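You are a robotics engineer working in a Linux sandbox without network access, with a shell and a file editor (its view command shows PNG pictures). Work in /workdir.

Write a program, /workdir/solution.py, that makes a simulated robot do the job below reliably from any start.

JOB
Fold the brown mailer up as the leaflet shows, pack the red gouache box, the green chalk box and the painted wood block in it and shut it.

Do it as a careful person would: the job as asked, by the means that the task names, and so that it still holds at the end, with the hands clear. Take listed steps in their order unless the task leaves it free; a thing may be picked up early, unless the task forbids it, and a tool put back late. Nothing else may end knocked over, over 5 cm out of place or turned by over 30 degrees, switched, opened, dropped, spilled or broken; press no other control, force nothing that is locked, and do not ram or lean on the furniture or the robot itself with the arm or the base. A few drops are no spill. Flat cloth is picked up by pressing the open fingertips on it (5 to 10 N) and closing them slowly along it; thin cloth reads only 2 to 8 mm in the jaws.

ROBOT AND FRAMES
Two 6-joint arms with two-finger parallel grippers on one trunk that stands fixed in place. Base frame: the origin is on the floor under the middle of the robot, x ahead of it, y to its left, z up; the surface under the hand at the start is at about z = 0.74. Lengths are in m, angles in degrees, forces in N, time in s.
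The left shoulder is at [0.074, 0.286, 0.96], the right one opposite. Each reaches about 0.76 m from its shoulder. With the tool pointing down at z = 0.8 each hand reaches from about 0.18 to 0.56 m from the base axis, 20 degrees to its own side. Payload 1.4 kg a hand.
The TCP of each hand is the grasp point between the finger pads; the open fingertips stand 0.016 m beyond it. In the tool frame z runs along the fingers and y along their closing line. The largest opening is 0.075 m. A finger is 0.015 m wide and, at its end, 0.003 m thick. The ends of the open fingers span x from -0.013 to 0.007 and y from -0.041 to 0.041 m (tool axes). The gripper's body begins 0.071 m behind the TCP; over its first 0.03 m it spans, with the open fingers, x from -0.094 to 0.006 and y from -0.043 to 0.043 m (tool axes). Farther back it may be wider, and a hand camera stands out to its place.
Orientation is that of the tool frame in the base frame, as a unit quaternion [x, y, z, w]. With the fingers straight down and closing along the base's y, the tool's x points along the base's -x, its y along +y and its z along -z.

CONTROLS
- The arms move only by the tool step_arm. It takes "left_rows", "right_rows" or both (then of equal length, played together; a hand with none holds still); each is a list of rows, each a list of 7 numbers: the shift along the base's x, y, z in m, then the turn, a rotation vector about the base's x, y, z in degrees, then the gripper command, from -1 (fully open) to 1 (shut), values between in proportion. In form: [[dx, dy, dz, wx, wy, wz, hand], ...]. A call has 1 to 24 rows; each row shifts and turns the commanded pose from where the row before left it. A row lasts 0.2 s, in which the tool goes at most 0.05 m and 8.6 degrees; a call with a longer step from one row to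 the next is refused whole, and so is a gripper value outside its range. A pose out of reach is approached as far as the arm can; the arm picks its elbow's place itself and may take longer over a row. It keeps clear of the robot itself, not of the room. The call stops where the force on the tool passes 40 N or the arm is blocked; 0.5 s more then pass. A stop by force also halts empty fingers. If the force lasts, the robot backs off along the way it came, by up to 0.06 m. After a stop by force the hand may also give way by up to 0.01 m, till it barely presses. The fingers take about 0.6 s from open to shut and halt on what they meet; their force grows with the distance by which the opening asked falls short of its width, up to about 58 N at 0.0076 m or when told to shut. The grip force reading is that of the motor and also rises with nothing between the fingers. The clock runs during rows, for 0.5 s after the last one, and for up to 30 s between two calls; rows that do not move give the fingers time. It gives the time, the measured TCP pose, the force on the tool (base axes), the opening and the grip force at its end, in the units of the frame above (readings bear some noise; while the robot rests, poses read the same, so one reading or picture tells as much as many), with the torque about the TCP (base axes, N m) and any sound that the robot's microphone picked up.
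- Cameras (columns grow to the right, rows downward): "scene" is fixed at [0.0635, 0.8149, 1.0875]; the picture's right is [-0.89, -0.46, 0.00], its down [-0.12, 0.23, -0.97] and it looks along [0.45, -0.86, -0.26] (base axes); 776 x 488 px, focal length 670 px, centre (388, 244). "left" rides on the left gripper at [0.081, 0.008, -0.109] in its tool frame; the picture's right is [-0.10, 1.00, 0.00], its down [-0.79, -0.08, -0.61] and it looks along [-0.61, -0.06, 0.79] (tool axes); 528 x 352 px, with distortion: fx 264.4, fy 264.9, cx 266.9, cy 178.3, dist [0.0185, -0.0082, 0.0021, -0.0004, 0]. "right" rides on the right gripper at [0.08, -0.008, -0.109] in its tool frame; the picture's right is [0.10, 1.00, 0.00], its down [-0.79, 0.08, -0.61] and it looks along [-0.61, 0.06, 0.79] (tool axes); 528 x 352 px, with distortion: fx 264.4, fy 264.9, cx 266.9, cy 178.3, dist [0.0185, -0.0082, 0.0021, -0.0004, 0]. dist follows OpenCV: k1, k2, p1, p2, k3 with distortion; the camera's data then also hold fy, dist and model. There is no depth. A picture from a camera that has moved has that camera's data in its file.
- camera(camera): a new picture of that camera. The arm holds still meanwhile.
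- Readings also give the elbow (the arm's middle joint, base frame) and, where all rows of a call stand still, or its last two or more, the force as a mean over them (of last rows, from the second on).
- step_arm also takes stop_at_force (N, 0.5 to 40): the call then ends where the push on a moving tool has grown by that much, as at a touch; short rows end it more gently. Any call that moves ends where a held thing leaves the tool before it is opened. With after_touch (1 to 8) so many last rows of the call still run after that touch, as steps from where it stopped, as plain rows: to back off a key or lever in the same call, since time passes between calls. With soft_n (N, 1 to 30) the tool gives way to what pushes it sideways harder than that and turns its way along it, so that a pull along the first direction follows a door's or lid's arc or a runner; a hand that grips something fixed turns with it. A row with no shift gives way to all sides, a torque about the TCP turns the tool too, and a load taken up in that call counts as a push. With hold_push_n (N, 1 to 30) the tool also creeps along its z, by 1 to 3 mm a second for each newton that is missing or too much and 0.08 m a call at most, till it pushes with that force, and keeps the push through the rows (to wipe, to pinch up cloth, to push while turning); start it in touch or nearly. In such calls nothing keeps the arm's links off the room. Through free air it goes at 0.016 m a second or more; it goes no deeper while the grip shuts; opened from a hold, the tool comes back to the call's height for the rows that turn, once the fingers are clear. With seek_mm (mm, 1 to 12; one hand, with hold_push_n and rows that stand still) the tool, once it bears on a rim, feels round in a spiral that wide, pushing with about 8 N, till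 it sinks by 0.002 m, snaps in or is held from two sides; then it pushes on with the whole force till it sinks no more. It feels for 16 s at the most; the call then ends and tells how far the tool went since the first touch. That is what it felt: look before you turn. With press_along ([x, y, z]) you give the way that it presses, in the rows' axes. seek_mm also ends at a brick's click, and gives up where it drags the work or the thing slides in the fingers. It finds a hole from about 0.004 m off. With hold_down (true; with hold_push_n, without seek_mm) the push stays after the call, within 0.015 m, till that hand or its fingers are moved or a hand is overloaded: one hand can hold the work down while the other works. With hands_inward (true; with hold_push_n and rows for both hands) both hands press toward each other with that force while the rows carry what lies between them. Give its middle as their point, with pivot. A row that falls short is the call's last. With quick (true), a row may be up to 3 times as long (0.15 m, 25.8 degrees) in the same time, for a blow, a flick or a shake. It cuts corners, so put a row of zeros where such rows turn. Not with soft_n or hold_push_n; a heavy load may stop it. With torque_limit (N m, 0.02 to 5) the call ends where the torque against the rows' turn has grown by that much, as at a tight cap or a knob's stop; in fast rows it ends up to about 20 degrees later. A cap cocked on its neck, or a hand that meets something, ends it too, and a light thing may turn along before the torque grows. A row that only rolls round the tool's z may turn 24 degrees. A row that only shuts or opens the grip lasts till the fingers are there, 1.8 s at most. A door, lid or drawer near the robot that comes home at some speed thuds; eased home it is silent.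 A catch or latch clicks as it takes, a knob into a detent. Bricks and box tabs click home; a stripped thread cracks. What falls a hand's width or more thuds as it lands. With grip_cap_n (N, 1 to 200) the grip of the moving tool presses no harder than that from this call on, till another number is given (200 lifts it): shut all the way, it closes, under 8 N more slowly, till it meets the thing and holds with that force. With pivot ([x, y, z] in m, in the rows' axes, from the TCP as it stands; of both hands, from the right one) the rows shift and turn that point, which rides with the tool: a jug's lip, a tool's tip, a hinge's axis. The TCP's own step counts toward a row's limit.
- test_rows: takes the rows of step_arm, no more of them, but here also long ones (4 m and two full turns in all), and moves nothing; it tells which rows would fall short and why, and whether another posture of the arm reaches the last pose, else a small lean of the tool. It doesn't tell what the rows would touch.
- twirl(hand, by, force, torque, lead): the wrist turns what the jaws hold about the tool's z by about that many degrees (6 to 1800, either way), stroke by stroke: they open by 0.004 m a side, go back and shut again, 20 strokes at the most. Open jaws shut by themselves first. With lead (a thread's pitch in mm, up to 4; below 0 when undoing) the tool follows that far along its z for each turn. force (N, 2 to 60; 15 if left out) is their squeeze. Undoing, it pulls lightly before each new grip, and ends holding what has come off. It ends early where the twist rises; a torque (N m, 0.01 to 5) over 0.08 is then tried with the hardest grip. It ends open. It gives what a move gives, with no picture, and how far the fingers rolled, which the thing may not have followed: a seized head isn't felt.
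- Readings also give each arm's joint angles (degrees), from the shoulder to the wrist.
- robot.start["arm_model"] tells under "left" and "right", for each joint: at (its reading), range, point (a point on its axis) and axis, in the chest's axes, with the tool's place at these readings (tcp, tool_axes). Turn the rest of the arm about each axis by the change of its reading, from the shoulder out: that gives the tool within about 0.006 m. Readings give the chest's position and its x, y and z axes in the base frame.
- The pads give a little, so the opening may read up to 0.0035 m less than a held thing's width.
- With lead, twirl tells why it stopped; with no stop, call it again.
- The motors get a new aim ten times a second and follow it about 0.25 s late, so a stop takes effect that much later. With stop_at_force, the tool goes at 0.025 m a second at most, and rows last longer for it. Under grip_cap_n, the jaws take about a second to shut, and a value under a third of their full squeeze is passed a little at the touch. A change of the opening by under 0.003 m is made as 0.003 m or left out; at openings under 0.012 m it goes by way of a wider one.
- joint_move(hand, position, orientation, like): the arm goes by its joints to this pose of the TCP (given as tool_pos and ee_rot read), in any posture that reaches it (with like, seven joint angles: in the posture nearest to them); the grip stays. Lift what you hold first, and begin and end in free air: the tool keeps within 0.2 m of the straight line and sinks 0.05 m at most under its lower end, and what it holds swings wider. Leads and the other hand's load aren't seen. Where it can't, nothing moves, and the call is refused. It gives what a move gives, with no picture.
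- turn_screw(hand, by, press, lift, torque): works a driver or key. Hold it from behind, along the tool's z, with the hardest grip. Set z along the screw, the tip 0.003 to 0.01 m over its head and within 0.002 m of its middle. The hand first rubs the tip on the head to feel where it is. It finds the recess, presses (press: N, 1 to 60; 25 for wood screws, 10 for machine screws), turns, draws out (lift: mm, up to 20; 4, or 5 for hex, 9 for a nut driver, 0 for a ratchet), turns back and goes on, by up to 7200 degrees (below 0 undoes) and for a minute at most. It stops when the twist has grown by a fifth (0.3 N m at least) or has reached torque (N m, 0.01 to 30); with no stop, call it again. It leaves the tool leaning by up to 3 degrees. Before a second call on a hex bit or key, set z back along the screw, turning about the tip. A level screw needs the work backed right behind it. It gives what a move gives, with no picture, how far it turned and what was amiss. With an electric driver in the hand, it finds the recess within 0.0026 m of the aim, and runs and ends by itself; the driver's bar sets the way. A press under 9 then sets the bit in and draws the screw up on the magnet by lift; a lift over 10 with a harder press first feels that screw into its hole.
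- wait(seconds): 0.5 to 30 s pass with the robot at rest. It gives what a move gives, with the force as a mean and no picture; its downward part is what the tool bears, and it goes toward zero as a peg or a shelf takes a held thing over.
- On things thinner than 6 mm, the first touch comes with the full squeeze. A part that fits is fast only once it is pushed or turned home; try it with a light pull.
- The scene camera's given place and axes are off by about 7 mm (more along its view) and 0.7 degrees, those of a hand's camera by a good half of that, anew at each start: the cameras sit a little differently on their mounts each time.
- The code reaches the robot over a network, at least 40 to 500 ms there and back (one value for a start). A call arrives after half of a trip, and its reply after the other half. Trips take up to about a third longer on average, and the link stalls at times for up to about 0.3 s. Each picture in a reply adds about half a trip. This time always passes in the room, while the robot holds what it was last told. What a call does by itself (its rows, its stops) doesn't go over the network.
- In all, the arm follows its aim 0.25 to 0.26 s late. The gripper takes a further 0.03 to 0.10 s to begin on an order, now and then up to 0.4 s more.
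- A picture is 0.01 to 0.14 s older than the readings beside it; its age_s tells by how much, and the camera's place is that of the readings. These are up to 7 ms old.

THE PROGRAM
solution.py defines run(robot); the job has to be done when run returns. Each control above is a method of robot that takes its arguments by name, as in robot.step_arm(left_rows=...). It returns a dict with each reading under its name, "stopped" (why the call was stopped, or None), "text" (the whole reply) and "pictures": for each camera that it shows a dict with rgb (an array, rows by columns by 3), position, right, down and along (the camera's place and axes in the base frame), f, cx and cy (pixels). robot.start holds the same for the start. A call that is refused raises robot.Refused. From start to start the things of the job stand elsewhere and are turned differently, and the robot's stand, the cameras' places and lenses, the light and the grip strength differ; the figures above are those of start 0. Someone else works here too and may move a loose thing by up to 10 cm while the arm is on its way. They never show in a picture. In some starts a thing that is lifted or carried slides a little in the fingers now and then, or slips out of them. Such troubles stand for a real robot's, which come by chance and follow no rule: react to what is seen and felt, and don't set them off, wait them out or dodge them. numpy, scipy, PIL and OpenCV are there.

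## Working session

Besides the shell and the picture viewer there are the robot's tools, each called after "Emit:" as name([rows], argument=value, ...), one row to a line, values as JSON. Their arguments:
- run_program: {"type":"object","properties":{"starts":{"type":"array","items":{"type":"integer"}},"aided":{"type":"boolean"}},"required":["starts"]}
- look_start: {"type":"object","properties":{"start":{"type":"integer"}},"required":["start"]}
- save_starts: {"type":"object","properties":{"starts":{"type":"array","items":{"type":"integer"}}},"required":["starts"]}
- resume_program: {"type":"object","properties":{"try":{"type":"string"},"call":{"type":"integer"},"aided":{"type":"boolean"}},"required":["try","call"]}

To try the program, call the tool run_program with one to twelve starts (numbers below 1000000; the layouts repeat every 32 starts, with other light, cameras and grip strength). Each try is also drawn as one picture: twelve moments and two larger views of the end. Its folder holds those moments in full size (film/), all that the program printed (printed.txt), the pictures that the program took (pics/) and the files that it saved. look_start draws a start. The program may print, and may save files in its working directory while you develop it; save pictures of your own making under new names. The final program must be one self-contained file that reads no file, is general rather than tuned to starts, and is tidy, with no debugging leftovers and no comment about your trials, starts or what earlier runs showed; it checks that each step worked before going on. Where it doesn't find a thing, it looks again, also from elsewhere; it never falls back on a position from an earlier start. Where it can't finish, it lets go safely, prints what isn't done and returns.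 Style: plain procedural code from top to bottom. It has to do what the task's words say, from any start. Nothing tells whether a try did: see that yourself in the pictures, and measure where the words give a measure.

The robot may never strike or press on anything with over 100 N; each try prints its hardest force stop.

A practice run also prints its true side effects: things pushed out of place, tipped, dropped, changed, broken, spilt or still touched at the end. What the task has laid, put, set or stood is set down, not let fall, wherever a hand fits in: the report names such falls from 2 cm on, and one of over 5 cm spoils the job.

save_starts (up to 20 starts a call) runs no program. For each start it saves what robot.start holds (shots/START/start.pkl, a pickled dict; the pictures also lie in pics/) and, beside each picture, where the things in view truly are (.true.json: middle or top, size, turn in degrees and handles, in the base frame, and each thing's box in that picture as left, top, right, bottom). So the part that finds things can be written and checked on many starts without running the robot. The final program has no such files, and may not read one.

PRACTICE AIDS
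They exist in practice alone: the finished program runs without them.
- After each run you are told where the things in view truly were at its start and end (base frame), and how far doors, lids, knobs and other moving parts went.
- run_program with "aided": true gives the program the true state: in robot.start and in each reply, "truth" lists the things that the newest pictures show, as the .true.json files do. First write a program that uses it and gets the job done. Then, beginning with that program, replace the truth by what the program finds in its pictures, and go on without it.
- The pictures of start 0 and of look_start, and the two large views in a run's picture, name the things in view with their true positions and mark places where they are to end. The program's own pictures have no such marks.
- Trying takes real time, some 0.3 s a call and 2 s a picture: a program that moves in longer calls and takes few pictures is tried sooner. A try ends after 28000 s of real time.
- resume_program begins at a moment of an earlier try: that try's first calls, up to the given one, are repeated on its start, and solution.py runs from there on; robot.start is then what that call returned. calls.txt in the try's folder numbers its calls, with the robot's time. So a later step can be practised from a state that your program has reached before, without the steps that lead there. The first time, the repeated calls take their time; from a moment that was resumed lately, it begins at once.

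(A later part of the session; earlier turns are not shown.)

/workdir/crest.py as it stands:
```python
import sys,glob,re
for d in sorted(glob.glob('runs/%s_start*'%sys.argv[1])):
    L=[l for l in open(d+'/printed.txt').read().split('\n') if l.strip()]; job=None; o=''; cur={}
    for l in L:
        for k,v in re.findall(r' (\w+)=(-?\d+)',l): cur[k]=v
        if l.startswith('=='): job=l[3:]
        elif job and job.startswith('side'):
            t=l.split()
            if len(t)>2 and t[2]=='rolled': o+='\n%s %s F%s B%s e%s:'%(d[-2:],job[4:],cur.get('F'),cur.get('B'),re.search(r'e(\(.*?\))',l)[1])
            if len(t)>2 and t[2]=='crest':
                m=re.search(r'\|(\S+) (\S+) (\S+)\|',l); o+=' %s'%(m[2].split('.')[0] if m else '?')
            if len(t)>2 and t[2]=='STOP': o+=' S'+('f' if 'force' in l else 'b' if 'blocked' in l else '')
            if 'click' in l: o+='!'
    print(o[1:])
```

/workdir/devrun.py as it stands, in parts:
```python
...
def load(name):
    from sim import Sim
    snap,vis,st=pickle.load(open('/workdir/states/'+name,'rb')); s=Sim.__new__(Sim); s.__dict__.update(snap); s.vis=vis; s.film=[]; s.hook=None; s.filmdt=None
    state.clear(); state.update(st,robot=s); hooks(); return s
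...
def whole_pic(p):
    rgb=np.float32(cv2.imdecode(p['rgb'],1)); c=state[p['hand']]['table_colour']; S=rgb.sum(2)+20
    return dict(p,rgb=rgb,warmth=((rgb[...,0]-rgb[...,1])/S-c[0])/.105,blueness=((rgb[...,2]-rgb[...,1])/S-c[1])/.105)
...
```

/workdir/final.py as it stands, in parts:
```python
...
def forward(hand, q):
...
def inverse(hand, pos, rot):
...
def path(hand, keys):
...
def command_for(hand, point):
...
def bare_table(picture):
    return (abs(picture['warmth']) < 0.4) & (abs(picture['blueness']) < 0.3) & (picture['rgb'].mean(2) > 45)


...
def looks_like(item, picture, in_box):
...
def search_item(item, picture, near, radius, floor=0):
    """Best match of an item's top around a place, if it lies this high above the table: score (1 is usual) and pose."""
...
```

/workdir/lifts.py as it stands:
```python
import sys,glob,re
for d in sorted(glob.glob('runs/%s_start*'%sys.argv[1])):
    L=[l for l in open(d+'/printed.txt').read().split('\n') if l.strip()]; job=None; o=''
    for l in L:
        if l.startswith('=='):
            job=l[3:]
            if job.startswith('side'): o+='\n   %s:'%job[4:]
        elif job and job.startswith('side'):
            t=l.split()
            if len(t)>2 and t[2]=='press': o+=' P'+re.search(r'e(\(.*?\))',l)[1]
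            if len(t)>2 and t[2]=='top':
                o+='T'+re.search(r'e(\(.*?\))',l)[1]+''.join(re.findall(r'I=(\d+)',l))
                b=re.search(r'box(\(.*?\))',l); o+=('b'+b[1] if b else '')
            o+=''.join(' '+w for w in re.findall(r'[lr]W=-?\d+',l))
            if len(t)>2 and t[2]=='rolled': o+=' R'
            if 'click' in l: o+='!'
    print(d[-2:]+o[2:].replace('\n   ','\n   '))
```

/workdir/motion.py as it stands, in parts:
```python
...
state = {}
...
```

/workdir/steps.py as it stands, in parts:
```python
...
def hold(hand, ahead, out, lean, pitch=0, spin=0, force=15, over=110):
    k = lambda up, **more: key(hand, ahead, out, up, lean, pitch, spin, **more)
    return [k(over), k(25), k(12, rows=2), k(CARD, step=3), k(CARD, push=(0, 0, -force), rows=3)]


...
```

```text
truly, at the start (base frame, m): brown mailer middle [0.423, 0.075, 0.741], turned -122.0 degrees; red gouache box middle [0.396, -0.319, 0.748], turned 3.0 degrees; brown mailer inside top [0.426, 0.073, 0.743], turned -122.0 degrees; green chalk box middle [0.546, -0.266, 0.748], turned 116.0 degrees; painted wood block middle [0.459, 0.414, 0.748], turned 106.0 degrees; brown mailer right inner wall middle [0.317, -0.096, 0.741], turned to 0.0 degrees (shut 90.0, open 0.0); brown mailer right wall top middle [0.337, -0.064, 0.741], turned to 0.0 degrees (shut 90.0, open 0.0); brown mailer right outer wall middle [0.357, -0.032, 0.741], turned to -0.0 degrees (shut 90.0, open 0.0); brown mailer right front ear middle [0.287, 0.026, 0.741], turned to -0.0 degrees (shut 90.0, open 0.0); brown mailer right back ear middle [0.44, -0.068, 0.741], turned to 0.0 degrees (shut 90.0, open 0.0); brown mailer front wall middle [0.346, 0.123, 0.741], turned to 0.0 degrees (shut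 90.0, open 0.0); brown mailer right lid wing middle [0.521, -0.11, 0.741], turned to 0.0 degrees (shut 90.0, open 0.0); brown mailer left front ear middle [0.406, 0.218, 0.741], turned to -0.0 degrees (shut 90.0, open 0.0); brown mailer back wall middle [0.5, 0.027, 0.741], turned to -0.0 degrees (shut 90.0, open 0.0); brown mailer left outer wall middle [0.489, 0.181, 0.741], turned to -0.0 degrees (shut 90.0, open 0.0); brown mailer lid middle [0.576, -0.02, 0.741], turned to -0.0 degrees (shut 90.0, open 0.0)
truly, at the end (base frame, m): brown mailer right wall top middle [0.382, -0.091, 0.81], turned to 93.4 degrees (shut 90.0, open 0.0); brown mailer left wall top middle [0.4, 0.084, 0.811], turned to 84.1 degrees (shut 90.0, open 0.0); brown mailer right outer wall middle [0.382, -0.094, 0.776], turned to 89.6 degrees (shut 90.0, open 0.0); brown mailer right lid wing middle [0.385, -0.079, 0.783], turned to 98.2 degrees (shut 90.0, open 0.0); brown mailer left front ear middle [0.368, 0.087, 0.775], turned to 89.5 degrees (shut 90.0, open 0.0); brown mailer left outer wall middle [0.4, 0.087, 0.776], turned to 89.6 degrees (shut 90.0, open 0.0); brown mailer left inner wall middle [0.399, 0.08, 0.777], turned to 95.3 degrees (shut 90.0, open 0.0); brown mailer left lid wing middle [0.4, 0.072, 0.783], turned to 98.0 degrees (shut 90.0, open 0.0); brown mailer lid middle [0.391, -0.004, 0.808], turned to 91.3 degrees (shut 90.0, open 0.0); brown mailer front wall middle [0.334, 0.002, 0.776], turned to 89.3 degrees (shut 90.0, open 0.0); brown mailer back wall middle [0.446, -0.009, 0.776], turned to 91.1 degrees (shut 90.0, open 0.0); yellow cloth middle [0.627, -0.525, 0.761], its own corners [[0.569, -0.5, 0.741], [0.599, -0.61, 0.741], [0.658, -0.615, 0.741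], [0.722, -0.413, 0.741]], 27% lying open
truly, parts that move: brown mailer right inner wall turns from 90 (shut) to 0 (open) degrees: 0 at the start, -0.1 to 135 on the way, 86 at the end; brown mailer right wall top turns from 90 (shut) to 0 (open) degrees: 0 at the start, -0.1 to 94.1 on the way, 93.4 at the end; brown mailer right outer wall turns from 90 (shut) to 0 (open) degrees: -0 at the start, -0 to 90.4 on the way, 89.6 at the end; brown mailer right front ear turns from 90 (shut) to 0 (open) degrees: -0 at the start, -5.3 to 172 on the way, 89.5 at the end; brown mailer right back ear turns from 90 (shut) to 0 (open) degrees: 0 at the start, -15.1 to 159.9 on the way, 89.5 at the end; brown mailer front wall turns from 90 (shut) to 0 (open) degrees: 0 at the start, 0 to 137.6 on the way, 89.3 at the end; brown mailer right lid wing turns from 90 (shut) to 0 (open) degrees: 0 at the start, -0.1 to 172 on the way, 98.2 at the end; brown mailer left front ear turns from 90 (shut) to 0 (open) degrees: -0 at the start, -5.3 to 171 on the way, 89.5 at the end

start 89: the program ran to its end; ended at 978 s after 460 calls; force stops 0; side effects: none; picture: runs/066_start89/film.png
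truly, at the start (base frame, m): brown mailer middle [0.405, 0.103, 0.741], turned -127.0 degrees; red gouache box middle [0.272, -0.252, 0.748], turned -105.0 degrees; brown mailer inside top [0.408, 0.101, 0.743], turned -127.0 degrees; green chalk box middle [0.492, -0.27, 0.748], turned -72.0 degrees; painted wood block middle [0.377, 0.397, 0.748], turned -13.0 degrees; brown mailer right inner wall middle [0.286, -0.058, 0.741], turned to 0.0 degrees (shut 90.0, open 0.0); brown mailer right wall top middle [0.308, -0.028, 0.741], turned to 0.0 degrees (shut 90.0, open 0.0); brown mailer right outer wall middle [0.33, 0.002, 0.741], turned to -0.0 degrees (shut 90.0, open 0.0); brown mailer front wall middle [0.332, 0.157, 0.741], turned to 0.0 degrees (shut 90.0, open 0.0); brown mailer right front ear middle [0.266, 0.066, 0.741], turned to -0.0 degrees (shut 90.0, open 0.0); brown mailer right back ear middle [0.41, -0.041, 0.741], turned to 0.0 degrees (shut 90.0, open 0.0); brown mailer left front ear middle [0.4, 0.247, 0.741], turned to -0.0 degrees (shut 90.0, open 0.0); brown mailer left outer wall middle [0.48, 0.204, 0.741], turned to -0.0 degrees (shut 90.0, open 0.0); brown mailer right lid wing middle [0.487, -0.089, 0.741], turned to 0.0 degrees (shut 90.0, open 0.0); brown mailer back wall middle [0.478, 0.049, 0.741], turned to -0.0 degrees (shut 90.0, open 0.0); brown mailer left wall top middle [0.502, 0.234, 0.741], turned to 0.0 degrees (shut 90.0, open 0.0)
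truly, at the end (base frame, m): brown mailer left wall top middle [0.405, 0.088, 0.811], turned to 86.0 degrees (shut 90.0, open 0.0); brown mailer right wall top middle [0.383, -0.086, 0.81], turned to 93.1 degrees (shut 90.0, open 0.0); brown mailer left front ear middle [0.373, 0.092, 0.775], turned to 89.5 degrees (shut 90.0, open 0.0); brown mailer left outer wall middle [0.405, 0.092, 0.776], turned to 89.6 degrees (shut 90.0, open 0.0); brown mailer right outer wall middle [0.382, -0.089, 0.776], turned to 89.6 degrees (shut 90.0, open 0.0); brown mailer left inner wall middle [0.404, 0.085, 0.777], turned to 93.4 degrees (shut 90.0, open 0.0); brown mailer left lid wing middle [0.405, 0.077, 0.783], turned to 97.7 degrees (shut 90.0, open 0.0); brown mailer right lid wing middle [0.386, -0.074, 0.783], turned to 97.5 degrees (shut 90.0, open 0.0); brown mailer lid middle [0.394, 0.001, 0.808], turned to 91.3 degrees (shut 90.0, open 0.0); brown mailer front wall middle [0.337, 0.008, 0.776], turned to 89.3 degrees (shut 90.0, open 0.0); yellow cloth middle [0.577, -0.525, 0.761], its own corners [[0.519, -0.5, 0.741], [0.549, -0.61, 0.741], [0.608, -0.615, 0.741], [0.672, -0.413, 0.741]], 27% lying open; brown mailer back wall middle [0.449, -0.006, 0.776], turned to 91.1 degrees (shut 90.0, open 0.0); blue t-shirt middle [0.581, 0.638, 0.772], its own corners (two of the hem, then the upper outer ends) [[0.586, 0.559, 0.741], [0.577, 0.631, 0.741], [0.679, 0.687, 0.741], [0.504, 0.583, 0.741]], the middle of its top edge [0.603, 0.722, 0.745], 21% lying open
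truly, parts that move: brown mailer right inner wall turns from 90 (shut) to 0 (open) degrees: 0 at the start, 0 to 131.8 on the way, 86.3 at the end; brown mailer right wall top turns from 90 (shut) to 0 (open) degrees: 0 at the start, 0 to 94 on the way, 93.1 at the end; brown mailer right outer wall turns from 90 (shut) to 0 (open) degrees: -0 at the start, -0 to 90.4 on the way, 89.6 at the end; brown mailer front wall turns from 90 (shut) to 0 (open) degrees: 0 at the start, 0 to 140.1 on the way, 89.3 at the end; brown mailer right front ear turns from 90 (shut) to 0 (open) degrees: -0 at the start, -10.4 to 171.9 on the way, 89.5 at the end; brown mailer right back ear turns from 90 (shut) to 0 (open) degrees: 0 at the start, -6.3 to 150.7 on the way, 89.5 at the end; brown mailer left front ear turns from 90 (shut) to 0 (open) degrees: -0 at the start, -10.4 to 170.5 on the way, 89.5 at the end; brown mailer left outer wall turns from 90 (shut) to 0 (open) degrees: -0 at the start, -0 to 93.6 on the way, 89.6 at the end

start 90: the program ran to its end; ended at 939 s after 453 calls; force stops 1, the hardest at 40 N; side effects: none; picture: runs/066_start90/film.png
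truly, at the start (base frame, m): brown mailer middle [0.416, -0.035, 0.741], turned -79.0 degrees; red gouache box middle [0.329, -0.369, 0.748], turned -175.0 degrees; brown mailer inside top [0.42, -0.034, 0.743], turned -79.0 degrees; green chalk box middle [0.482, -0.409, 0.748], turned 159.0 degrees; painted wood block middle [0.448, 0.294, 0.748], turned -103.0 degrees; brown mailer right front ear middle [0.35, -0.163, 0.741], turned to -0.0 degrees (shut 90.0, open 0.0); brown mailer right wall top middle [0.448, -0.195, 0.741], turned to 0.0 degrees (shut 90.0, open 0.0); brown mailer right outer wall middle [0.441, -0.158, 0.741], turned to -0.0 degrees (shut 90.0, open 0.0); brown mailer right inner wall middle [0.456, -0.232, 0.741], turned to 0.0 degrees (shut 90.0, open 0.0); brown mailer front wall middle [0.327, -0.053, 0.741], turned to 0.0 degrees (shut 90.0, open 0.0); brown mailer right back ear middle [0.526, -0.128, 0.741], turned to 0.0 degrees (shut 90.0, open 0.0); brown mailer back wall middle [0.505, -0.017, 0.741], turned to -0.0 degrees (shut 90.0, open 0.0); brown mailer left front ear middle [0.305, 0.057, 0.741], turned to -0.0 degrees (shut 90.0, open 0.0); brown mailer left inner wall middle [0.376, 0.161, 0.741], turned to 0.0 degrees (shut 90.0, open 0.0); brown mailer right lid wing middle [0.613, -0.102, 0.741], turned to 0.0 degrees (shut 90.0, open 0.0); brown mailer left outer wall middle [0.391, 0.088, 0.741], turned to -0.0 degrees (shut 90.0, open 0.0)
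truly, at the end (base frame, m): brown mailer right wall top middle [0.388, -0.088, 0.81], turned to 93.0 degrees (shut 90.0, open 0.0); brown mailer left wall top middle [0.398, 0.087, 0.811], turned to 85.4 degrees (shut 90.0, open 0.0); brown mailer left front ear middle [0.366, 0.088, 0.775], turned to 89.5 degrees (shut 90.0, open 0.0); brown mailer right outer wall middle [0.387, -0.092, 0.776], turned to 89.6 degrees (shut 90.0, open 0.0); brown mailer left outer wall middle [0.398, 0.09, 0.776], turned to 89.6 degrees (shut 90.0, open 0.0); brown mailer right inner wall middle [0.388, -0.085, 0.776], turned to 86.4 degrees (shut 90.0, open 0.0); brown mailer left inner wall middle [0.398, 0.083, 0.777], turned to 93.9 degrees (shut 90.0, open 0.0); brown mailer right lid wing middle [0.39, -0.077, 0.783], turned to 98.6 degrees (shut 90.0, open 0.0); brown mailer left lid wing middle [0.399, 0.075, 0.783], turned to 97.6 degrees (shut 90.0, open 0.0); brown mailer lid middle [0.393, -0.001, 0.808], turned to 91.4 degrees (shut 90.0, open 0.0); brown mailer front wall middle [0.336, 0.002, 0.776], turned to 89.4 degrees (shut 90.0, open 0.0); brown mailer back wall middle [0.449, -0.004, 0.776], turned to 91.0 degrees (shut 90.0, open 0.0); blue t-shirt middle [0.631, 0.538, 0.772], its own corners (two of the hem, then the upper outer ends) [[0.635, 0.459, 0.741], [0.627, 0.531, 0.741], [0.729, 0.587, 0.741], [0.554, 0.483, 0.741]], the middle of its top edge [0.653, 0.622, 0.745], 21% lying open
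truly, parts that move: brown mailer right front ear turns from 90 (shut) to 0 (open) degrees: -0 at the start, -6.4 to 170.2 on the way, 89.5 at the end; brown mailer right wall top turns from 90 (shut) to 0 (open) degrees: 0 at the start, -0.3 to 93.3 on the way, 93 at the end; brown mailer right outer wall turns from 90 (shut) to 0 (open) degrees: -0 at the start, -0 to 90.4 on the way, 89.6 at the end; brown mailer right inner wall turns from 90 (shut) to 0 (open) degrees: 0 at the start, 0 to 133.7 on the way, 86.4 at the end; brown mailer front wall turns from 90 (shut) to 0 (open) degrees: 0 at the start, 0 to 138.2 on the way, 89.4 at the end; brown mailer right back ear turns from 90 (shut) to 0 (open) degrees: 0 at the start, -16.4 to 153.3 on the way, 89.5 at the end; brown mailer back wall turns from 90 (shut) to 0 (open) degrees: -0 at the start, -0 to 142.6 on the way, 91 at the end; brown mailer left front ear turns from 90 (shut) to 0 (open) degrees: -0 at the start, -6.4 to 171.1 on the way, 89.5 at the end

start 71: the program ran to its end; ended at 949 s after 449 calls; force stops 0; side effects: none; picture: runs/066_start71/film.png
truly, at the start (base frame, m): brown mailer middle [0.416, 0.035, 0.741], turned -122.0 degrees; red gouache box middle [0.313, -0.257, 0.748], turned 9.0 degrees; brown mailer inside top [0.419, 0.033, 0.743], turned -122.0 degrees; green chalk box middle [0.411, -0.271, 0.748], turned -135.0 degrees; painted wood block middle [0.383, 0.428, 0.748], turned 93.0 degrees; brown mailer left front ear middle [0.398, 0.178, 0.741], turned to -0.0 degrees (shut 90.0, open 0.0); brown mailer right inner wall middle [0.311, -0.136, 0.741], turned to 0.0 degrees (shut 90.0, open 0.0); brown mailer right wall top middle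 [0.33, -0.105, 0.741], turned to 0.0 degrees (shut 90.0, open 0.0); brown mailer right outer wall middle [0.35, -0.072, 0.741], turned to -0.0 degrees (shut 90.0, open 0.0); brown mailer right back ear middle [0.433, -0.108, 0.741], turned to 0.0 degrees (shut 90.0, open 0.0); brown mailer front wall middle [0.339, 0.082, 0.741], turned to 0.0 degrees (shut 90.0, open 0.0); brown mailer left outer wall middle [0.481, 0.142, 0.741], turned to -0.0 degrees (shut 90.0, open 0.0); brown mailer left wall top middle [0.501, 0.174, 0.741], turned to 0.0 degrees (shut 90.0, open 0.0); brown mailer right lid wing middle [0.515, -0.149, 0.741], turned to 0.0 degrees (shut 90.0, open 0.0); brown mailer right front ear middle [0.281, -0.014, 0.741], turned to -0.0 degrees (shut 90.0, open 0.0); brown mailer left inner wall middle [0.521, 0.206, 0.741], turned to 0.0 degrees (shut 90.0, open 0.0)
truly, at the end (base frame, m): brown mailer left wall top middle [0.409, 0.092, 0.811], turned to 84.9 degrees (shut 90.0, open 0.0); brown mailer right wall top middle [0.396, -0.083, 0.81], turned to 93.3 degrees (shut 90.0, open 0.0); brown mailer left front ear middle [0.377, 0.094, 0.775], turned to 89.5 degrees (shut 90.0, open 0.0); brown mailer left outer wall middle [0.409, 0.095, 0.776], turned to 89.6 degrees (shut 90.0, open 0.0); brown mailer right outer wall middle [0.395, -0.086, 0.776], turned to 89.6 degrees (shut 90.0, open 0.0); brown mailer left inner wall middle [0.409, 0.088, 0.777], turned to 94.5 degrees (shut 90.0, open 0.0); brown mailer right inner wall middle [0.396, -0.079, 0.776], turned to 86.1 degrees (shut 90.0, open 0.0); brown mailer left lid wing middle [0.41, 0.08, 0.783], turned to 97.3 degrees (shut 90.0, open 0.0); brown mailer right lid wing middle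 [0.398, -0.072, 0.783], turned to 96.6 degrees (shut 90.0, open 0.0); yellow cloth middle [0.577, -0.475, 0.761], its own corners [[0.519, -0.45, 0.741], [0.549, -0.56, 0.741], [0.608, -0.565, 0.741], [0.672, -0.363, 0.741]], 27% lying open; brown mailer lid middle [0.403, 0.004, 0.808], turned to 91.5 degrees (shut 90.0, open 0.0); brown mailer front wall middle [0.346, 0.009, 0.776], turned to 89.4 degrees (shut 90.0, open 0.0); brown mailer tuck flap middle [0.349, 0.009, 0.775], turned to 88.1 degrees (shut 90.0, open 0.0); brown mailer back wall middle [0.458, 0.0, 0.776], turned to 90.9 degrees (shut 90.0, open 0.0)
truly, parts that move: brown mailer left front ear turns from 90 (shut) to 0 (open) degrees: -0 at the start, -5.3 to 168.9 on the way, 89.5 at the end; brown mailer right inner wall turns from 90 (shut) to 0 (open) degrees: 0 at the start, -0.4 to 133.5 on the way, 86.1 at the end; brown mailer right wall top turns from 90 (shut) to 0 (open) degrees: 0 at the start, -1 to 94.1 on the way, 93.3 at the end; brown mailer right outer wall turns from 90 (shut) to 0 (open) degrees: -0 at the start, -0 to 90.4 on the way, 89.6 at the end; brown mailer right back ear turns from 90 (shut) to 0 (open) degrees: 0 at the start, -0.7 to 159.8 on the way, 89.5 at the end; brown mailer front wall turns from 90 (shut) to 0 (open) degrees: 0 at the start, 0 to 137.6 on the way, 89.4 at the end; brown mailer left outer wall turns from 90 (shut) to 0 (open) degrees: -0 at the start, -0 to 93.3 on the way, 89.6 at the end; brown mailer left wall top turns from 90 (shut) to 0 (open) degrees: 0 at the start, -1.2 to 86.1 on the way, 84.9 at the end
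```

```bash
cd /workdir; cp steps.py steps_066.py; cp final.py final_066.py; ./summ 066 | grep -v "WRONG \(inner\|tuck\|wing\)" | sed 's/survey=0 cleared=0//; s/edge=1 back=1 front=1 box=1 ears+1=1 ears-1=1//; s/MARK shut call//' | cut -c1-150 | head -40; grep -h " still " runs/066*/printed.txt | awk '{printf "%s ",$4}'; echo; grep -h "from box" runs/066*/printed.txt | sed 's/.*score//; s/err.*from box//' | tr -s ' ' | paste - - - | cut -c1-150; python3 crest.py 066 | grep -v "9[0-9]!$" 
```

```text
066_start71:  440 real 1199 looks/job:  turn=4  side+1=3 side-1=4 red=2 gre=2 pai=2 tuck=2 wing+1=1 wing-1=1 shut=2
066_start80:  488 real 1300 looks/job:  turn=4  side+1=3 side-1=4 red=2 gre=2 pai=3 tuck=5 wing+1=1 wing-1=1 shut=2
066_start81:  444 real 1201 looks/job:  turn=4  side+1=3 side-1=3 red=2 gre=2 pai=2 tuck=2 wing+1=1 wing-1=1 shut=2
066_start82:  471 real 1308 looks/job:  turn=4  side+1=4 side-1=3 red=4 gre=2 pai=2 tuck=2 wing+1=2 wing-1=1 shut=2
      Trying again: a move was cut short: out of reach
066_start83:  488 real 1302 looks/job:  turn=5 edge=1 back=1 front=1 box=1 ears+1=2 ears-1=1 side+1=3 side-1=4 red=3 gre=2 pai=2 tuck=2 wing+1=2 wing-
066_start84:  445 real 1174 looks/job:  turn=4 edge=1 back=2 front=1 box=1 ears+1=1 ears-1=1 side+1=3 side-1=4 red=2 gre=2 pai=2 tuck=2 wing+1=1 wing-
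      Trying again: a move was cut short: stopped in row 4 (right hand): the arm was blocked; the commanded pose is now the measur
066_start85:  454 real 1204 looks/job:  turn=5  side+1=3 side-1=4 red=3 gre=2 pai=2 tuck=2 wing+1=1 wing-1=1 shut=2
      agree 1046/1 lid 108/91 tuck 90/88 err[-2.7  0.7 -1.1]  WRONG lid
066_start86:  538 real 1426 looks/job:  turn=10 edge=1 back=1 front=1 box=2 ears+1=1 ears-1=1 side+1=4 side-1=4 red=2 gre=2 pai=2 tuck=2 wing+1=2 wing
      agree 178/1 front 66/80 back 73/77 err[-22.5  -0.5   3.5]  WRONG POSE
      agree 779/1 lid 108/91 tuck 96/88 err[-12.6   5.8  -0.9]  WRONG lid
066_start87:  582 real 1375 looks/job:  turn=4  side+1=4 side-1=4 red=2 gre=2 pai=3 tuck=2 wing+1=1 wing-1=1 shut=2
      agree 1016/1 lid 108/91 tuck 96/88 err[-5.3 -5.5 -0.6]  WRONG lid
066_start88:  447 real 1286 looks/job:  turn=4  side+1=3 side-1=4 red=2 gre=3 pai=2 tuck=3 wing+1=1 wing-1=1 shut=2
066_start89:  451 real 1245 looks/job:  turn=4  side+1=4 side-1=4 red=2 gre=2 pai=2 tuck=2 wing+1=1 wing-1=1 shut=2
      agree 855/1 lid 109/91 tuck 102/88 err[-6.1  1.7 -0.4]  WRONG lid
066_start90:  444 real 1181 looks/job:  turn=4  side+1=4 side-1=3 red=3 gre=2 pai=2 tuck=2 wing+1=1 wing-1=1 shut=2
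212 217 216 207 206 207 218 214 220 206 215 203 207 214 199 203 208 211 203 205 203 205 203 179 210 209 205 211 217 213 217 221 185 208 209 221 
 0.99 [5. 4. 0.] [(11, 0)]	 1.09 [4. 2. 0.] [(28, 0)]	 1.03 [ 4. 3. -1.] [(44, 0)]
 1.00 [ 5. -1. 1.] [(11, 0)]	 1.15 [ 4. -1. 1.] [(28, 0)]	 1.06 [10. -1. -1.] [(44, 0)]
 1.04 [ 8. -4. 2.] [(11, 0)]	 1.24 [ 5. -3. 1.] [(28, 0)]	 1.05 [1. 3. 0.] [(44, 0)]
 0.99 [15. -6. 1.] [(11, 0)]	 1.12 [16. -4. 0.] [(28, 0)]	 1.06 [ 5. -3. -1.] [(44, 0)]
 1.05 [ 9. -1. 1.] [(11, 0)]	 1.27 [ 4. -2. 1.] [(28, 0)]	 1.06 [ 7. -2. -1.] [(44, 0)]
 1.04 [ 3. -1. 0.] [(11, 0)]	 1.14 [ 3. 1. -1.] [(28, 0)]	 1.05 [13. 1. -2.] [(44, 0)]
 1.02 [ 4. -2. 0.] [(11, 0)]	 1.09 [8. 3. 0.] [(28, 0)]	 1.04 [ 7. 1. -1.] [(44, 0)]
 1.00 [ 5. -3. 2.] [(11, 0)]	 1.21 [-10. 0. 1.] [(28, 0)]	 1.01 [ 7. -2. -1.] [(44, 0)]
 0.99 [ 7. -3. 0.] [(11, 0)]	 1.15 [ 9. -4. 0.] [(28, 0)]	 1.07 [ 5. -1. -2.] [(44, 0)]
 1.02 [ 6. -3. 1.] [(11, 0)]	 1.19 [ 9. -1. 2.] [(28, 0)]	 1.08 [7. 1. 0.] [(44, 0)]
 1.01 [10. -3. 1.] [(11, 0)]	 1.14 [ 6. -1. 1.] [(28, 0)]	 1.02 [ 4. -1. 0.] [(44, 0)]
 0.95 [ 5. -1. 2.] [(11, 0)]	 1.07 [ 5. -3. 1.] [(28, 0)]	 1.03 [ 7. -1. 0.] [(44, 0)]
71 +1 F77 B89 e(-2,-6,-1): S 56 65 70 70 73 77 70 84!
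81 +1 F76 B89 e(-1,-8,2): S 54 60 Sf 65 69 74 75 65 79!
82 +1 F92 B90 e(0,-7,2): S 59 65 70 69 71 69 62 78 81!
83 +1 F78 B89 e(-2,-1,0): S 56 88!
83 -1 F91 B89 e(1,-6,2): S 56 85!
84 +1 F76 B89 e(-2,-6,2): S 56 79 80!
85 +1 F76 B90 e(0,-4,4): S 57 65 69 69 72 75 71 82!
85 -1 F91 B90 e(1,-5,3): S 56 77 86!
86 -1 F90 B89 e(1,-6,3): 56 68 71 Sf 77 82!
87 +1 F77 B88 e(1,-5,2): S 58 65 70 78 80!
88 +1 F76 B91 e(0,-6,2): S 57 69 72 71 74 77 76!
89 +1 F90 B86 e(-3,-4,2): 57 73 83!
Sf
90 +1 F92 B89 e(-2,-4,0): 57 70 72 75 77 79!
90 -1 F90 B89 e(-1,-5,2): S 56 89!
```

```bash
cd /workdir; grep -v '^$' runs/066_start87/printed.txt | awk '/^== cleared/,/^== turn/' | cut -c1-150;  grep -v '^$' runs/066_start87/printed.txt | awk '/^== red/,/^== tuck/' | grep -E "==|score|parked|slid|missed|lost" | cut -c1-150; python3 lifts.py 066 | grep -o "W=[0-9]*" | sort | uniq -c
```

```text
== cleared
         edge 129.0 far 648.0 lid hand -1 box [ 317.7  165.9 -131.3] red 0.84 [-5.2 -7.2 -0.5] gre 0.94 [-12.   -8.2  -0.2] pai 0.96 [ 0.5  0.2 -0.2]
 57  72 slid   r e(-1,3,-1) w1 F(1,-1,-2) g0 margin-3
 78 100 slid   r e(-1,1,-1) w1 F(0,-1,-2) g0 margin-3
 99 129 slid   r e(-2,2,-1) w1 F(0,-1,-2) g0 margin-3
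112 149 lost 0.60
126 170 lost 0.58
140 192 lost 0.59
154 214 hover  r e(-1,-4,0) w1 F(0,3,0) g75
         red g score 0.64 at [ 214.2 -167.2   43.6] err [-10.8  -3.2  -0.4] grip [ 43.9 -21. ]
155 221 grasp  r e(-3,1,-1) w0 F(1,-1,4) g45
159 230 parked r e(3,-3,-4) w1 F(0,0,-1) g75 margin0
163 235 hover  r e(0,-5,0) w1 F(0,2,1) g75 margin0
         green score 1.18 at [ 338.5 -157.2  174.8] err [-12.5  -3.2   0.8] grip [-6.2 15. ]
164 242 grasp  r e(-1,2,-2) w1 F(-1,2,4) g41
168 251 parked r e(8,-3,2) w2 F(0,-1,-1) g75
MARK cleared call 168 real 247
== turn
== red
         red g score 0.73 at [ 393.  -366.8   -0.6] err [-16.   -5.8  -0.6] grip [ 0. 33.]
         red g score 0.99 err [-4.7 -4.2  3. ] from box [ 7. -3.  0.] [(11, 0)]
== gre
         green score 0.95 at [ 368.2 -474.6    0.3] err [-18.8  -6.6  -0.7] grip [ 0. 33.]
         green score 1.15 err [-4.  -0.1 -3. ] from box [ 9. -4.  0.] [(28, 0)]
== pai
         paint score 0.98 at [233.5 519.9 121.8] err [ 2.5  1.9 -0.2] grip [120.8  33. ]
         paint score 0.84 at [235.3 521.  121.6] err [ 4.3  3.  -0.4] grip [-58.2  -9. ]
478 969 parked l e(4,-1,-2) w1 F(0,0,-1) g75
485 979 lost 0.59
         paint score 0.64 at [369.6 405.2   0.4] err [-0.4 -0.8 -0.6] grip [-0.3 33. ]
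         paint score 1.07 err [-3.1 -3.2 -1. ] from box [ 5. -1. -2.] [(44, 0)]
== tuck
      1 W=0
```

```bash
cd /workdir; S(){ grep -v '^$' runs/066_start$1/printed.txt | awk "/^== $2/,/^== $3/" | cut -c1-${4:-150}; }; S 86 turn ears+1 | grep -v "^== " | head -48; echo ------83; S 83 'ears\+1' ears-1 | grep -B6 -A6 "Trying"; echo -----84; S 84 back front | head -24
```

```text
 63  92 seen 446 box(12,-5,-1)
 68 103 drag   l e(-3,-4,-2) w1 F(1,4,9) g0 r e(-2,0,-5) w1 F(3,3,3) g0 box(-20,-40,-18)
 72 107 seen 416 box(10,-4,0)
 77 118 drag   l e(-2,-1,-1) w0 F(5,-1,6) g0 r e(1,-5,-5) w2 F(3,2,3) g0 box(2,1,-4)
 81 121 seen 417 box(11,-3,0)
 86 131 drag   l e(-1,-1,-1) w0 F(5,-2,8) g0 r e(7,-3,-4) w2 F(4,0,1) g0 box(6,-1,-2)
 90 135 seen 408 box(11,-4,0)
 95 145 drag   l e(-1,-2,-2) w0 F(4,-1,10) g0 r e(2,-3,-5) w2 F(2,1,2) g0 box(3,1,-4)
 99 149 seen 390 box(10,-4,0)
104 159 drag   l e(-1,-1,-2) w1 F(5,-3,7) g0 r e(0,-2,-5) w1 F(4,1,3) g0 box(4,0,-3)
108 163 seen 392 box(11,-4,-1)
113 172 drag   l e(-3,0,-3) w1 F(0,1,12) g0 r e(1,-3,-5) w2 F(3,2,2) g0 box(7,-1,-3)
117 176 seen 386 box(11,-4,-1)
122 186 drag   l e(-1,1,-2) w1 F(3,-1,11) g0 r e(1,-5,-5) w2 F(3,0,1) g0 box(6,0,-3)
126 190 seen 389 box(11,-4,0)
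131 200 drag   l e(-2,0,-2) w1 F(2,-1,12) g0 r e(-6,0,-5) w1 F(4,0,2) g0 box(4,2,-4)
135 203 seen 379 box(11,-4,0)
140 212 drag   l e(-1,2,-3) w1 F(1,0,12) g0 r e(-5,0,-3) w1 F(3,2,5) g0 box(7,1,-2)
144 216 seen 351 box(12,-3,0)
MARK turn call 144 real 268
146 225 press  l e(-1,-8,-2) w1 F(-3,11,9) g61
148 232 top    l e(3,-24,-13) w5 F(-5,3,1) g60 F=15
150 239 press  l e(-1,-6,-3) w1 F(-4,8,4) g60 F=11
152 246 top    l e(1,-3,-9) w2 F(-3,6,1) g60 F=70
157 253 look   F=33 box(15,-2,0)
         agree 340/1 front 27/33 back -2/-0 err[-15.4   1.5   0.5] 
MARK edge call 157 real 326
160 266 press  r e(-2,7,-5) w3 F(-1,11,12) g61
162 273 top    r e(-5,-11,-6) w2 F(-3,0,0) g60 T=19
164 280 press  r e(-2,0,-4) w1 F(-3,11,12) g61 T=14
166 287 top    r e(-1,-8,-8) w2 F(-4,4,-1) g60 T=75
168 294 press  r e(-1,1,-4) w1 F(-3,12,12) g61 T=28
169 298 top    r e(1,-50,-10) w10 F(-4,4,-1) g60 T=82
173 312 pinch  r e(-2,1,-3) w2 F(0,1,2) g2 T=41 F=19 box(12,-8,-3)
174 316 up     r e(10,10,1) w3 F(-1,3,-3) g2 T=-11 F=23 Lid=8 B=74 tilt3
176 322 let go r e(8,0,5) w2 F(0,-1,-2) g40 F=19 T=9 B=33 Lid=0
177 327 under  r e(13,9,12) w3 F(1,4,3) g0 B=47
179 336 dwelt  r e(4,6,-2) w2 F(-4,6,4) g0 B=138 lbe=-6 rbe=-6
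182 342 free   r e(0,3,1) w1 F(0,1,-1) g0 F=25 B=77
185 345 look   rbe=-1 box(17,3,-1)
         agree 182/1 front 11/25 back 74/77 err[-17.2  -3.1   1.3] 
MARK back call 185 real 455
188 357 hold   r e(-6,1,-2) w2 F(-2,0,18) g0 lbe=-1
191 369 dwelt  l e(-3,3,-3) w1 F(-1,4,5) g0 F=137 rfe=-4 lfe=-4
194 378 free   l e(-2,2,-1) w0 F(-3,-2,-1) g0 F=80 rfe=-1 lfe=-1
197 381 look   box(22,1,-3)
         agree 178/1 front 66/80 back 73/77 err[-22.5  -0.5   3.5]  WRONG POSE
MARK front call 197 real 492
------83
-----84
== back
100 168 STOP stopped in row 19 (right hand): the arm was blocked; the commanded pos
101 170 STOP stopped in row 4 (right hand): the arm was blocked; the commanded pose
Trying again: a move was cut short: stopped in row 4 (right hand): the arm was blocked; the commanded pose is now the measured one
108 182 regain l e(-1,-1,-2) w1 F(1,1,0) g16 box(-1,-5,0)
109 183 regain r e(-5,7,-11) w2 F(-1,-1,-2) g16
112 185 look   box(1,-3,-1)
         agree 423/1 front 26/30 back -2/-0 err[-1.   2.6  0.6] 
115 198 press  l e(-5,10,-6) w3 F(-1,11,13) g60 box(1,-1,-1)
117 205 top    l e(-5,-2,-6) w1 F(-1,1,1) g60 T=21
121 219 pinch  l e(-5,5,-5) w2 F(-1,4,4) g2 T=42 F=19 box(1,7,1)
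122 222 up     l e(4,8,-1) w2 F(-2,3,-2) g2 T=-12 F=21 Lid=7 B=78 tilt2
124 228 let go l e(8,2,3) w2 F(0,-1,-1) g40 F=19 T=4 B=35 Lid=0
125 233 under  l e(14,11,12) w4 F(1,6,4) g0 B=48
127 242 dwelt  l e(4,3,0) w1 F(-3,6,6) g0 B=140 rbe=-11
130 248 free   l e(-3,1,-3) w1 F(1,0,-2) g0 F=23 B=78
133 250 look   box(-2,-5,0)
         agree 262/1 front 15/23 back 78/78 err[1.5 4.6 0.4] 
MARK back call 133 real 342
== front
```

```bash
cd /workdir; sed -n '98,104p' runs/066_start84/calls.txt | cut -c1-220; grep -v '^$' runs/066_start84/printed.txt | awk '/^== turn/,/^== back/' | tail -9 | cut -c1-150; grep -v '^$' runs/066_start83/printed.txt | grep -B8 -A8 "Trying" | cut -c1-160; grep -v '^$' runs/066_start82/printed.txt | grep -B8 -A8 "Trying" | cut -c1-160
```

```text
98 160.2 s camera
99 163.2 s step_arm
100 168.1 s step_arm
101 170.0 s step_arm
102 172.2 s step_arm
103 173.1 s step_arm
104 174.3 s step_arm
 85 126 top    r e(7,-72,-7) w14 F(-4,3,0) g60 box(2,3,0)
 87 132 press  r e(-3,3,-2) w2 F(-2,13,10) g61
 89 140 top    r e(0,-22,-13) w5 F(-3,4,0) g60 F=11
 91 146 press  r e(-2,5,-2) w3 F(-2,12,12) g61 F=9
 93 153 top    r e(-4,1,-9) w1 F(-4,8,2) g60 F=65
 98 160 look   F=31 box(0,-3,0)
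         agree 394/1 front 25/31 back -1/0 err[-0.5  3.   0.1] 
MARK edge call 98 real 218
== back
         agree 429/1  err[ 0.3 -2.8 -0.7] 
317 704 hover  r e(-1,1,-1) w0 F(3,1,-1) g75
         red g score 0.80 at [ 489.3 -341.8    0.9] err [-25.7  -3.8   0.9] grip [ 0. 33.]
318 711 grasp  r e(-4,0,-3) w1 F(0,-1,3) g45
320 717 carry  r e(4,-3,-3) w1 F(-3,2,0) g45 box(6,5,-1) tilt5
321 717 still 206 [12.5  6.9 -3.9] tilt5
322 721 down   r e(3,-4,4) w1 F(0,0,4) g45 box(14,10,-1)
323 723 STOP out of reach
Trying again: a move was cut short: out of reach
330 736 regain l e(4,-1,2) w1 F(-2,0,0) g16 box(-10,1,2)
331 736 regain r e(2,4,0) w2 F(-2,-1,-1) g61
334 739 look   box(2,3,1)
         agree 431/1  err[-1.6 -2.7 -0.9] 
336 746 front  r e(-1,2,-4) w1 F(0,1,4) g3 box(4,3,0)
338 752 centred r e(2,2,1) w0 F(-1,-1,-1) g6 box(3,1,0)
341 754 look   box(1,2,0)
         agree 427/1  err[-1.2 -1.7 -0.1] 
```

```bash
cd /workdir; cat > t26.py <<'E'
from devrun import *
import glob
def lead(hand,keys):
    for p in path(hand,keys): pos,rot=command_for(hand,p)
    q=state[hand]['joints']; a=forward(hand,q); qq=inverse(hand,pos,rot)[0]
    return np.linalg.norm(pos-a[0]),qq-q
for d in sorted(glob.glob('runs/06[56]_start*')):
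    try: n,st=pickle.load(open(d+'/edge.pkl','rb'))
    except: continue
    state.clear(); state.update(st); h=state['lid_hand']
    a=lead(-h,hold(-h,-20,-165,38,force=20,over=80))
    b=lead(-h,hold(-h,0,25,55,force=18,over=70))
    c=lead(h,hold(h,10,10,42,force=20))
    print(d[-2:],h,state['box'],'%.0f'%a[0],a[1],'%.0f %.0f'%(b[0],c[0]))
E
python3 t26.py
```

```text
57 -1 [ 403.3   86.3 -178.7] 137 [ 0.4  8.5  4.7  6.1 10.7 -2. ] 78 141
69 -1 [ 405.4   80.2 -176.6] 143 [ 0.4  8.8  4.9  6.8 10.5 -2. ] 79 137
70 1 [403.5 -48.9  -1.5] 149 [ 0.4  9.1  5.1  7.  10.3 -2. ] 82 128
71 -1 [ 402.9   82.8 -179. ] 139 [ 0.4  8.8  4.8  6.  10.7 -2. ] 81 137
72 -1 [ 403.6   86.6 -179.1] 138 [ 0.4  8.5  4.7  5.9 10.8 -2. ] 78 141
73 -1 [ 408.2   90.9 -177.6] 137 [ 0.4  8.6  4.8  6.  10.8 -2. ] 79 140
74 -1 [ 406.1   85.1 -176.4] 140 [ 0.4  8.7  4.8  6.6 10.5 -2. ] 77 140
75 -1 [ 376.2   90.2 -178.1] 133 [ 0.4  8.1  4.7  6.8 10.4 -2. ] 71 136
76 -1 [ 404.7   84.9 -177.7] 138 [ 0.4  8.6  4.8  6.3 10.6 -2. ] 77 139
77 -1 [ 408.6   87.7 -176.2] 140 [ 0.4  8.6  4.8  6.6 10.5 -2. ] 77 140
78 1 [402.  -41.6  -2.7] 153 [ 0.4  9.4  5.   7.6 10.1 -2. ] 84 123
79 1 [408.5 -40.4  -3.2] 157 [ 0.4  9.6  5.2  7.5 10.1 -2. ] 87 123
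71 -1 [ 402.7   82.6 -177.4] 141 [ 0.4  8.9  4.9  6.4 10.6 -2. ] 80 136
80 1 [402.4 -41.2  -1.8] 154 [ 0.4  9.3  5.   7.5 10.2 -2. ] 84 124
81 1 [401.9 -44.2  -1.2] 151 [ 0.4  9.2  5.   7.1 10.3 -2. ] 83 124
82 -1 [ 402.3   90.8 -178.2] 136 [ 0.4  8.6  4.8  6.  10.8 -2. ] 78 140
83 -1 [ 399.4   82.3 -178.5] 139 [ 0.4  8.5  4.7  6.3 10.6 -2. ] 77 138
84 1 [408.5 -38.   -2.9] 156 [ 0.4  9.5  5.1  7.5 10.1 -2. ] 86 122
85 1 [405.3 -46.8  -0.6] 151 [ 0.4  9.1  5.1  7.  10.4 -2. ] 82 127
86 -1 [ 402.6   78.5 -175.5] 142 [ 0.4  8.7  4.8  7.  10.4 -2. ] 77 132
87 -1 [ 401.9   91.3 -177.7] 136 [ 0.4  8.6  4.8  6.  10.7 -2. ] 78 140
88 -1 [ 403.6   86.1 -177.1] 139 [ 0.4  8.6  4.8  6.4 10.6 -2. ] 77 139
89 -1 [ 402.2   86.5 -178.3] 137 [ 0.4  8.5  4.8  6.2 10.7 -2. ] 77 141
90 1 [405.6 -42.6  -2.4] 155 [ 0.4  9.4  5.2  7.4 10.2 -2. ] 85 125
```

```bash
cd /workdir; cat > t27.py <<'E'
from devrun import *
import glob
ims=[]
for f in sorted(glob.glob('runs/066_start87/item*.pics')):
    p,item,t,st=pickle.load(open(f,'rb')); state.clear(); state.update(st); p=whole_pic(p)
    s,pose=search_item(item,p,st['items'][item],130); print(f[-12:],item,'%.2f'%s)
    if s<.75:
        a=np.uint8(p['rgb']); m=np.dstack([looks_like(item,p,False)*255,bare_table(p)*160,0*a[...,0]]).astype('u1'); ims.append(np.vstack([a,m]))
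cv2.imwrite('v/a.png',np.hstack(ims)[...,::-1])
E
python3 t27.py; grep -h "score .* at " runs/06[356]*/printed.txt | awk '{for(i=1;i<=NF;i++) if($i=="score") print substr($1,1,3),$(i+1)}' | sort | awk '{a[$1]=a[$1]" "$2} END{for(k in a) print k,substr(a[k],1,70)}'; grep -c " lost " runs/06[356]*/printed.txt | grep -v ":0"
```

```text
item154.pics red gouache box 0.62
item163.pics green chalk box 1.15
item429.pics red gouache box 0.74
item448.pics green chalk box 0.85
item468.pics painted wood block 0.99
item473.pics painted wood block 0.86
item493.pics painted wood block 0.61
gre  0.83 0.84 0.84 0.84 0.85 0.88 0.92 0.95 0.95 0.97 0.97 0.98 0.99 1.00
red  0.64 0.70 0.73 0.73 0.75 0.76 0.79 0.79 0.79 0.79 0.80 0.80 0.80 0.80
pai  0.64 0.70 0.70 0.71 0.71 0.73 0.75 0.75 0.76 0.76 0.79 0.79 0.79 0.80
runs/065_start72/printed.txt:1
runs/065_start74/printed.txt:1
runs/066_start87/printed.txt:4
```

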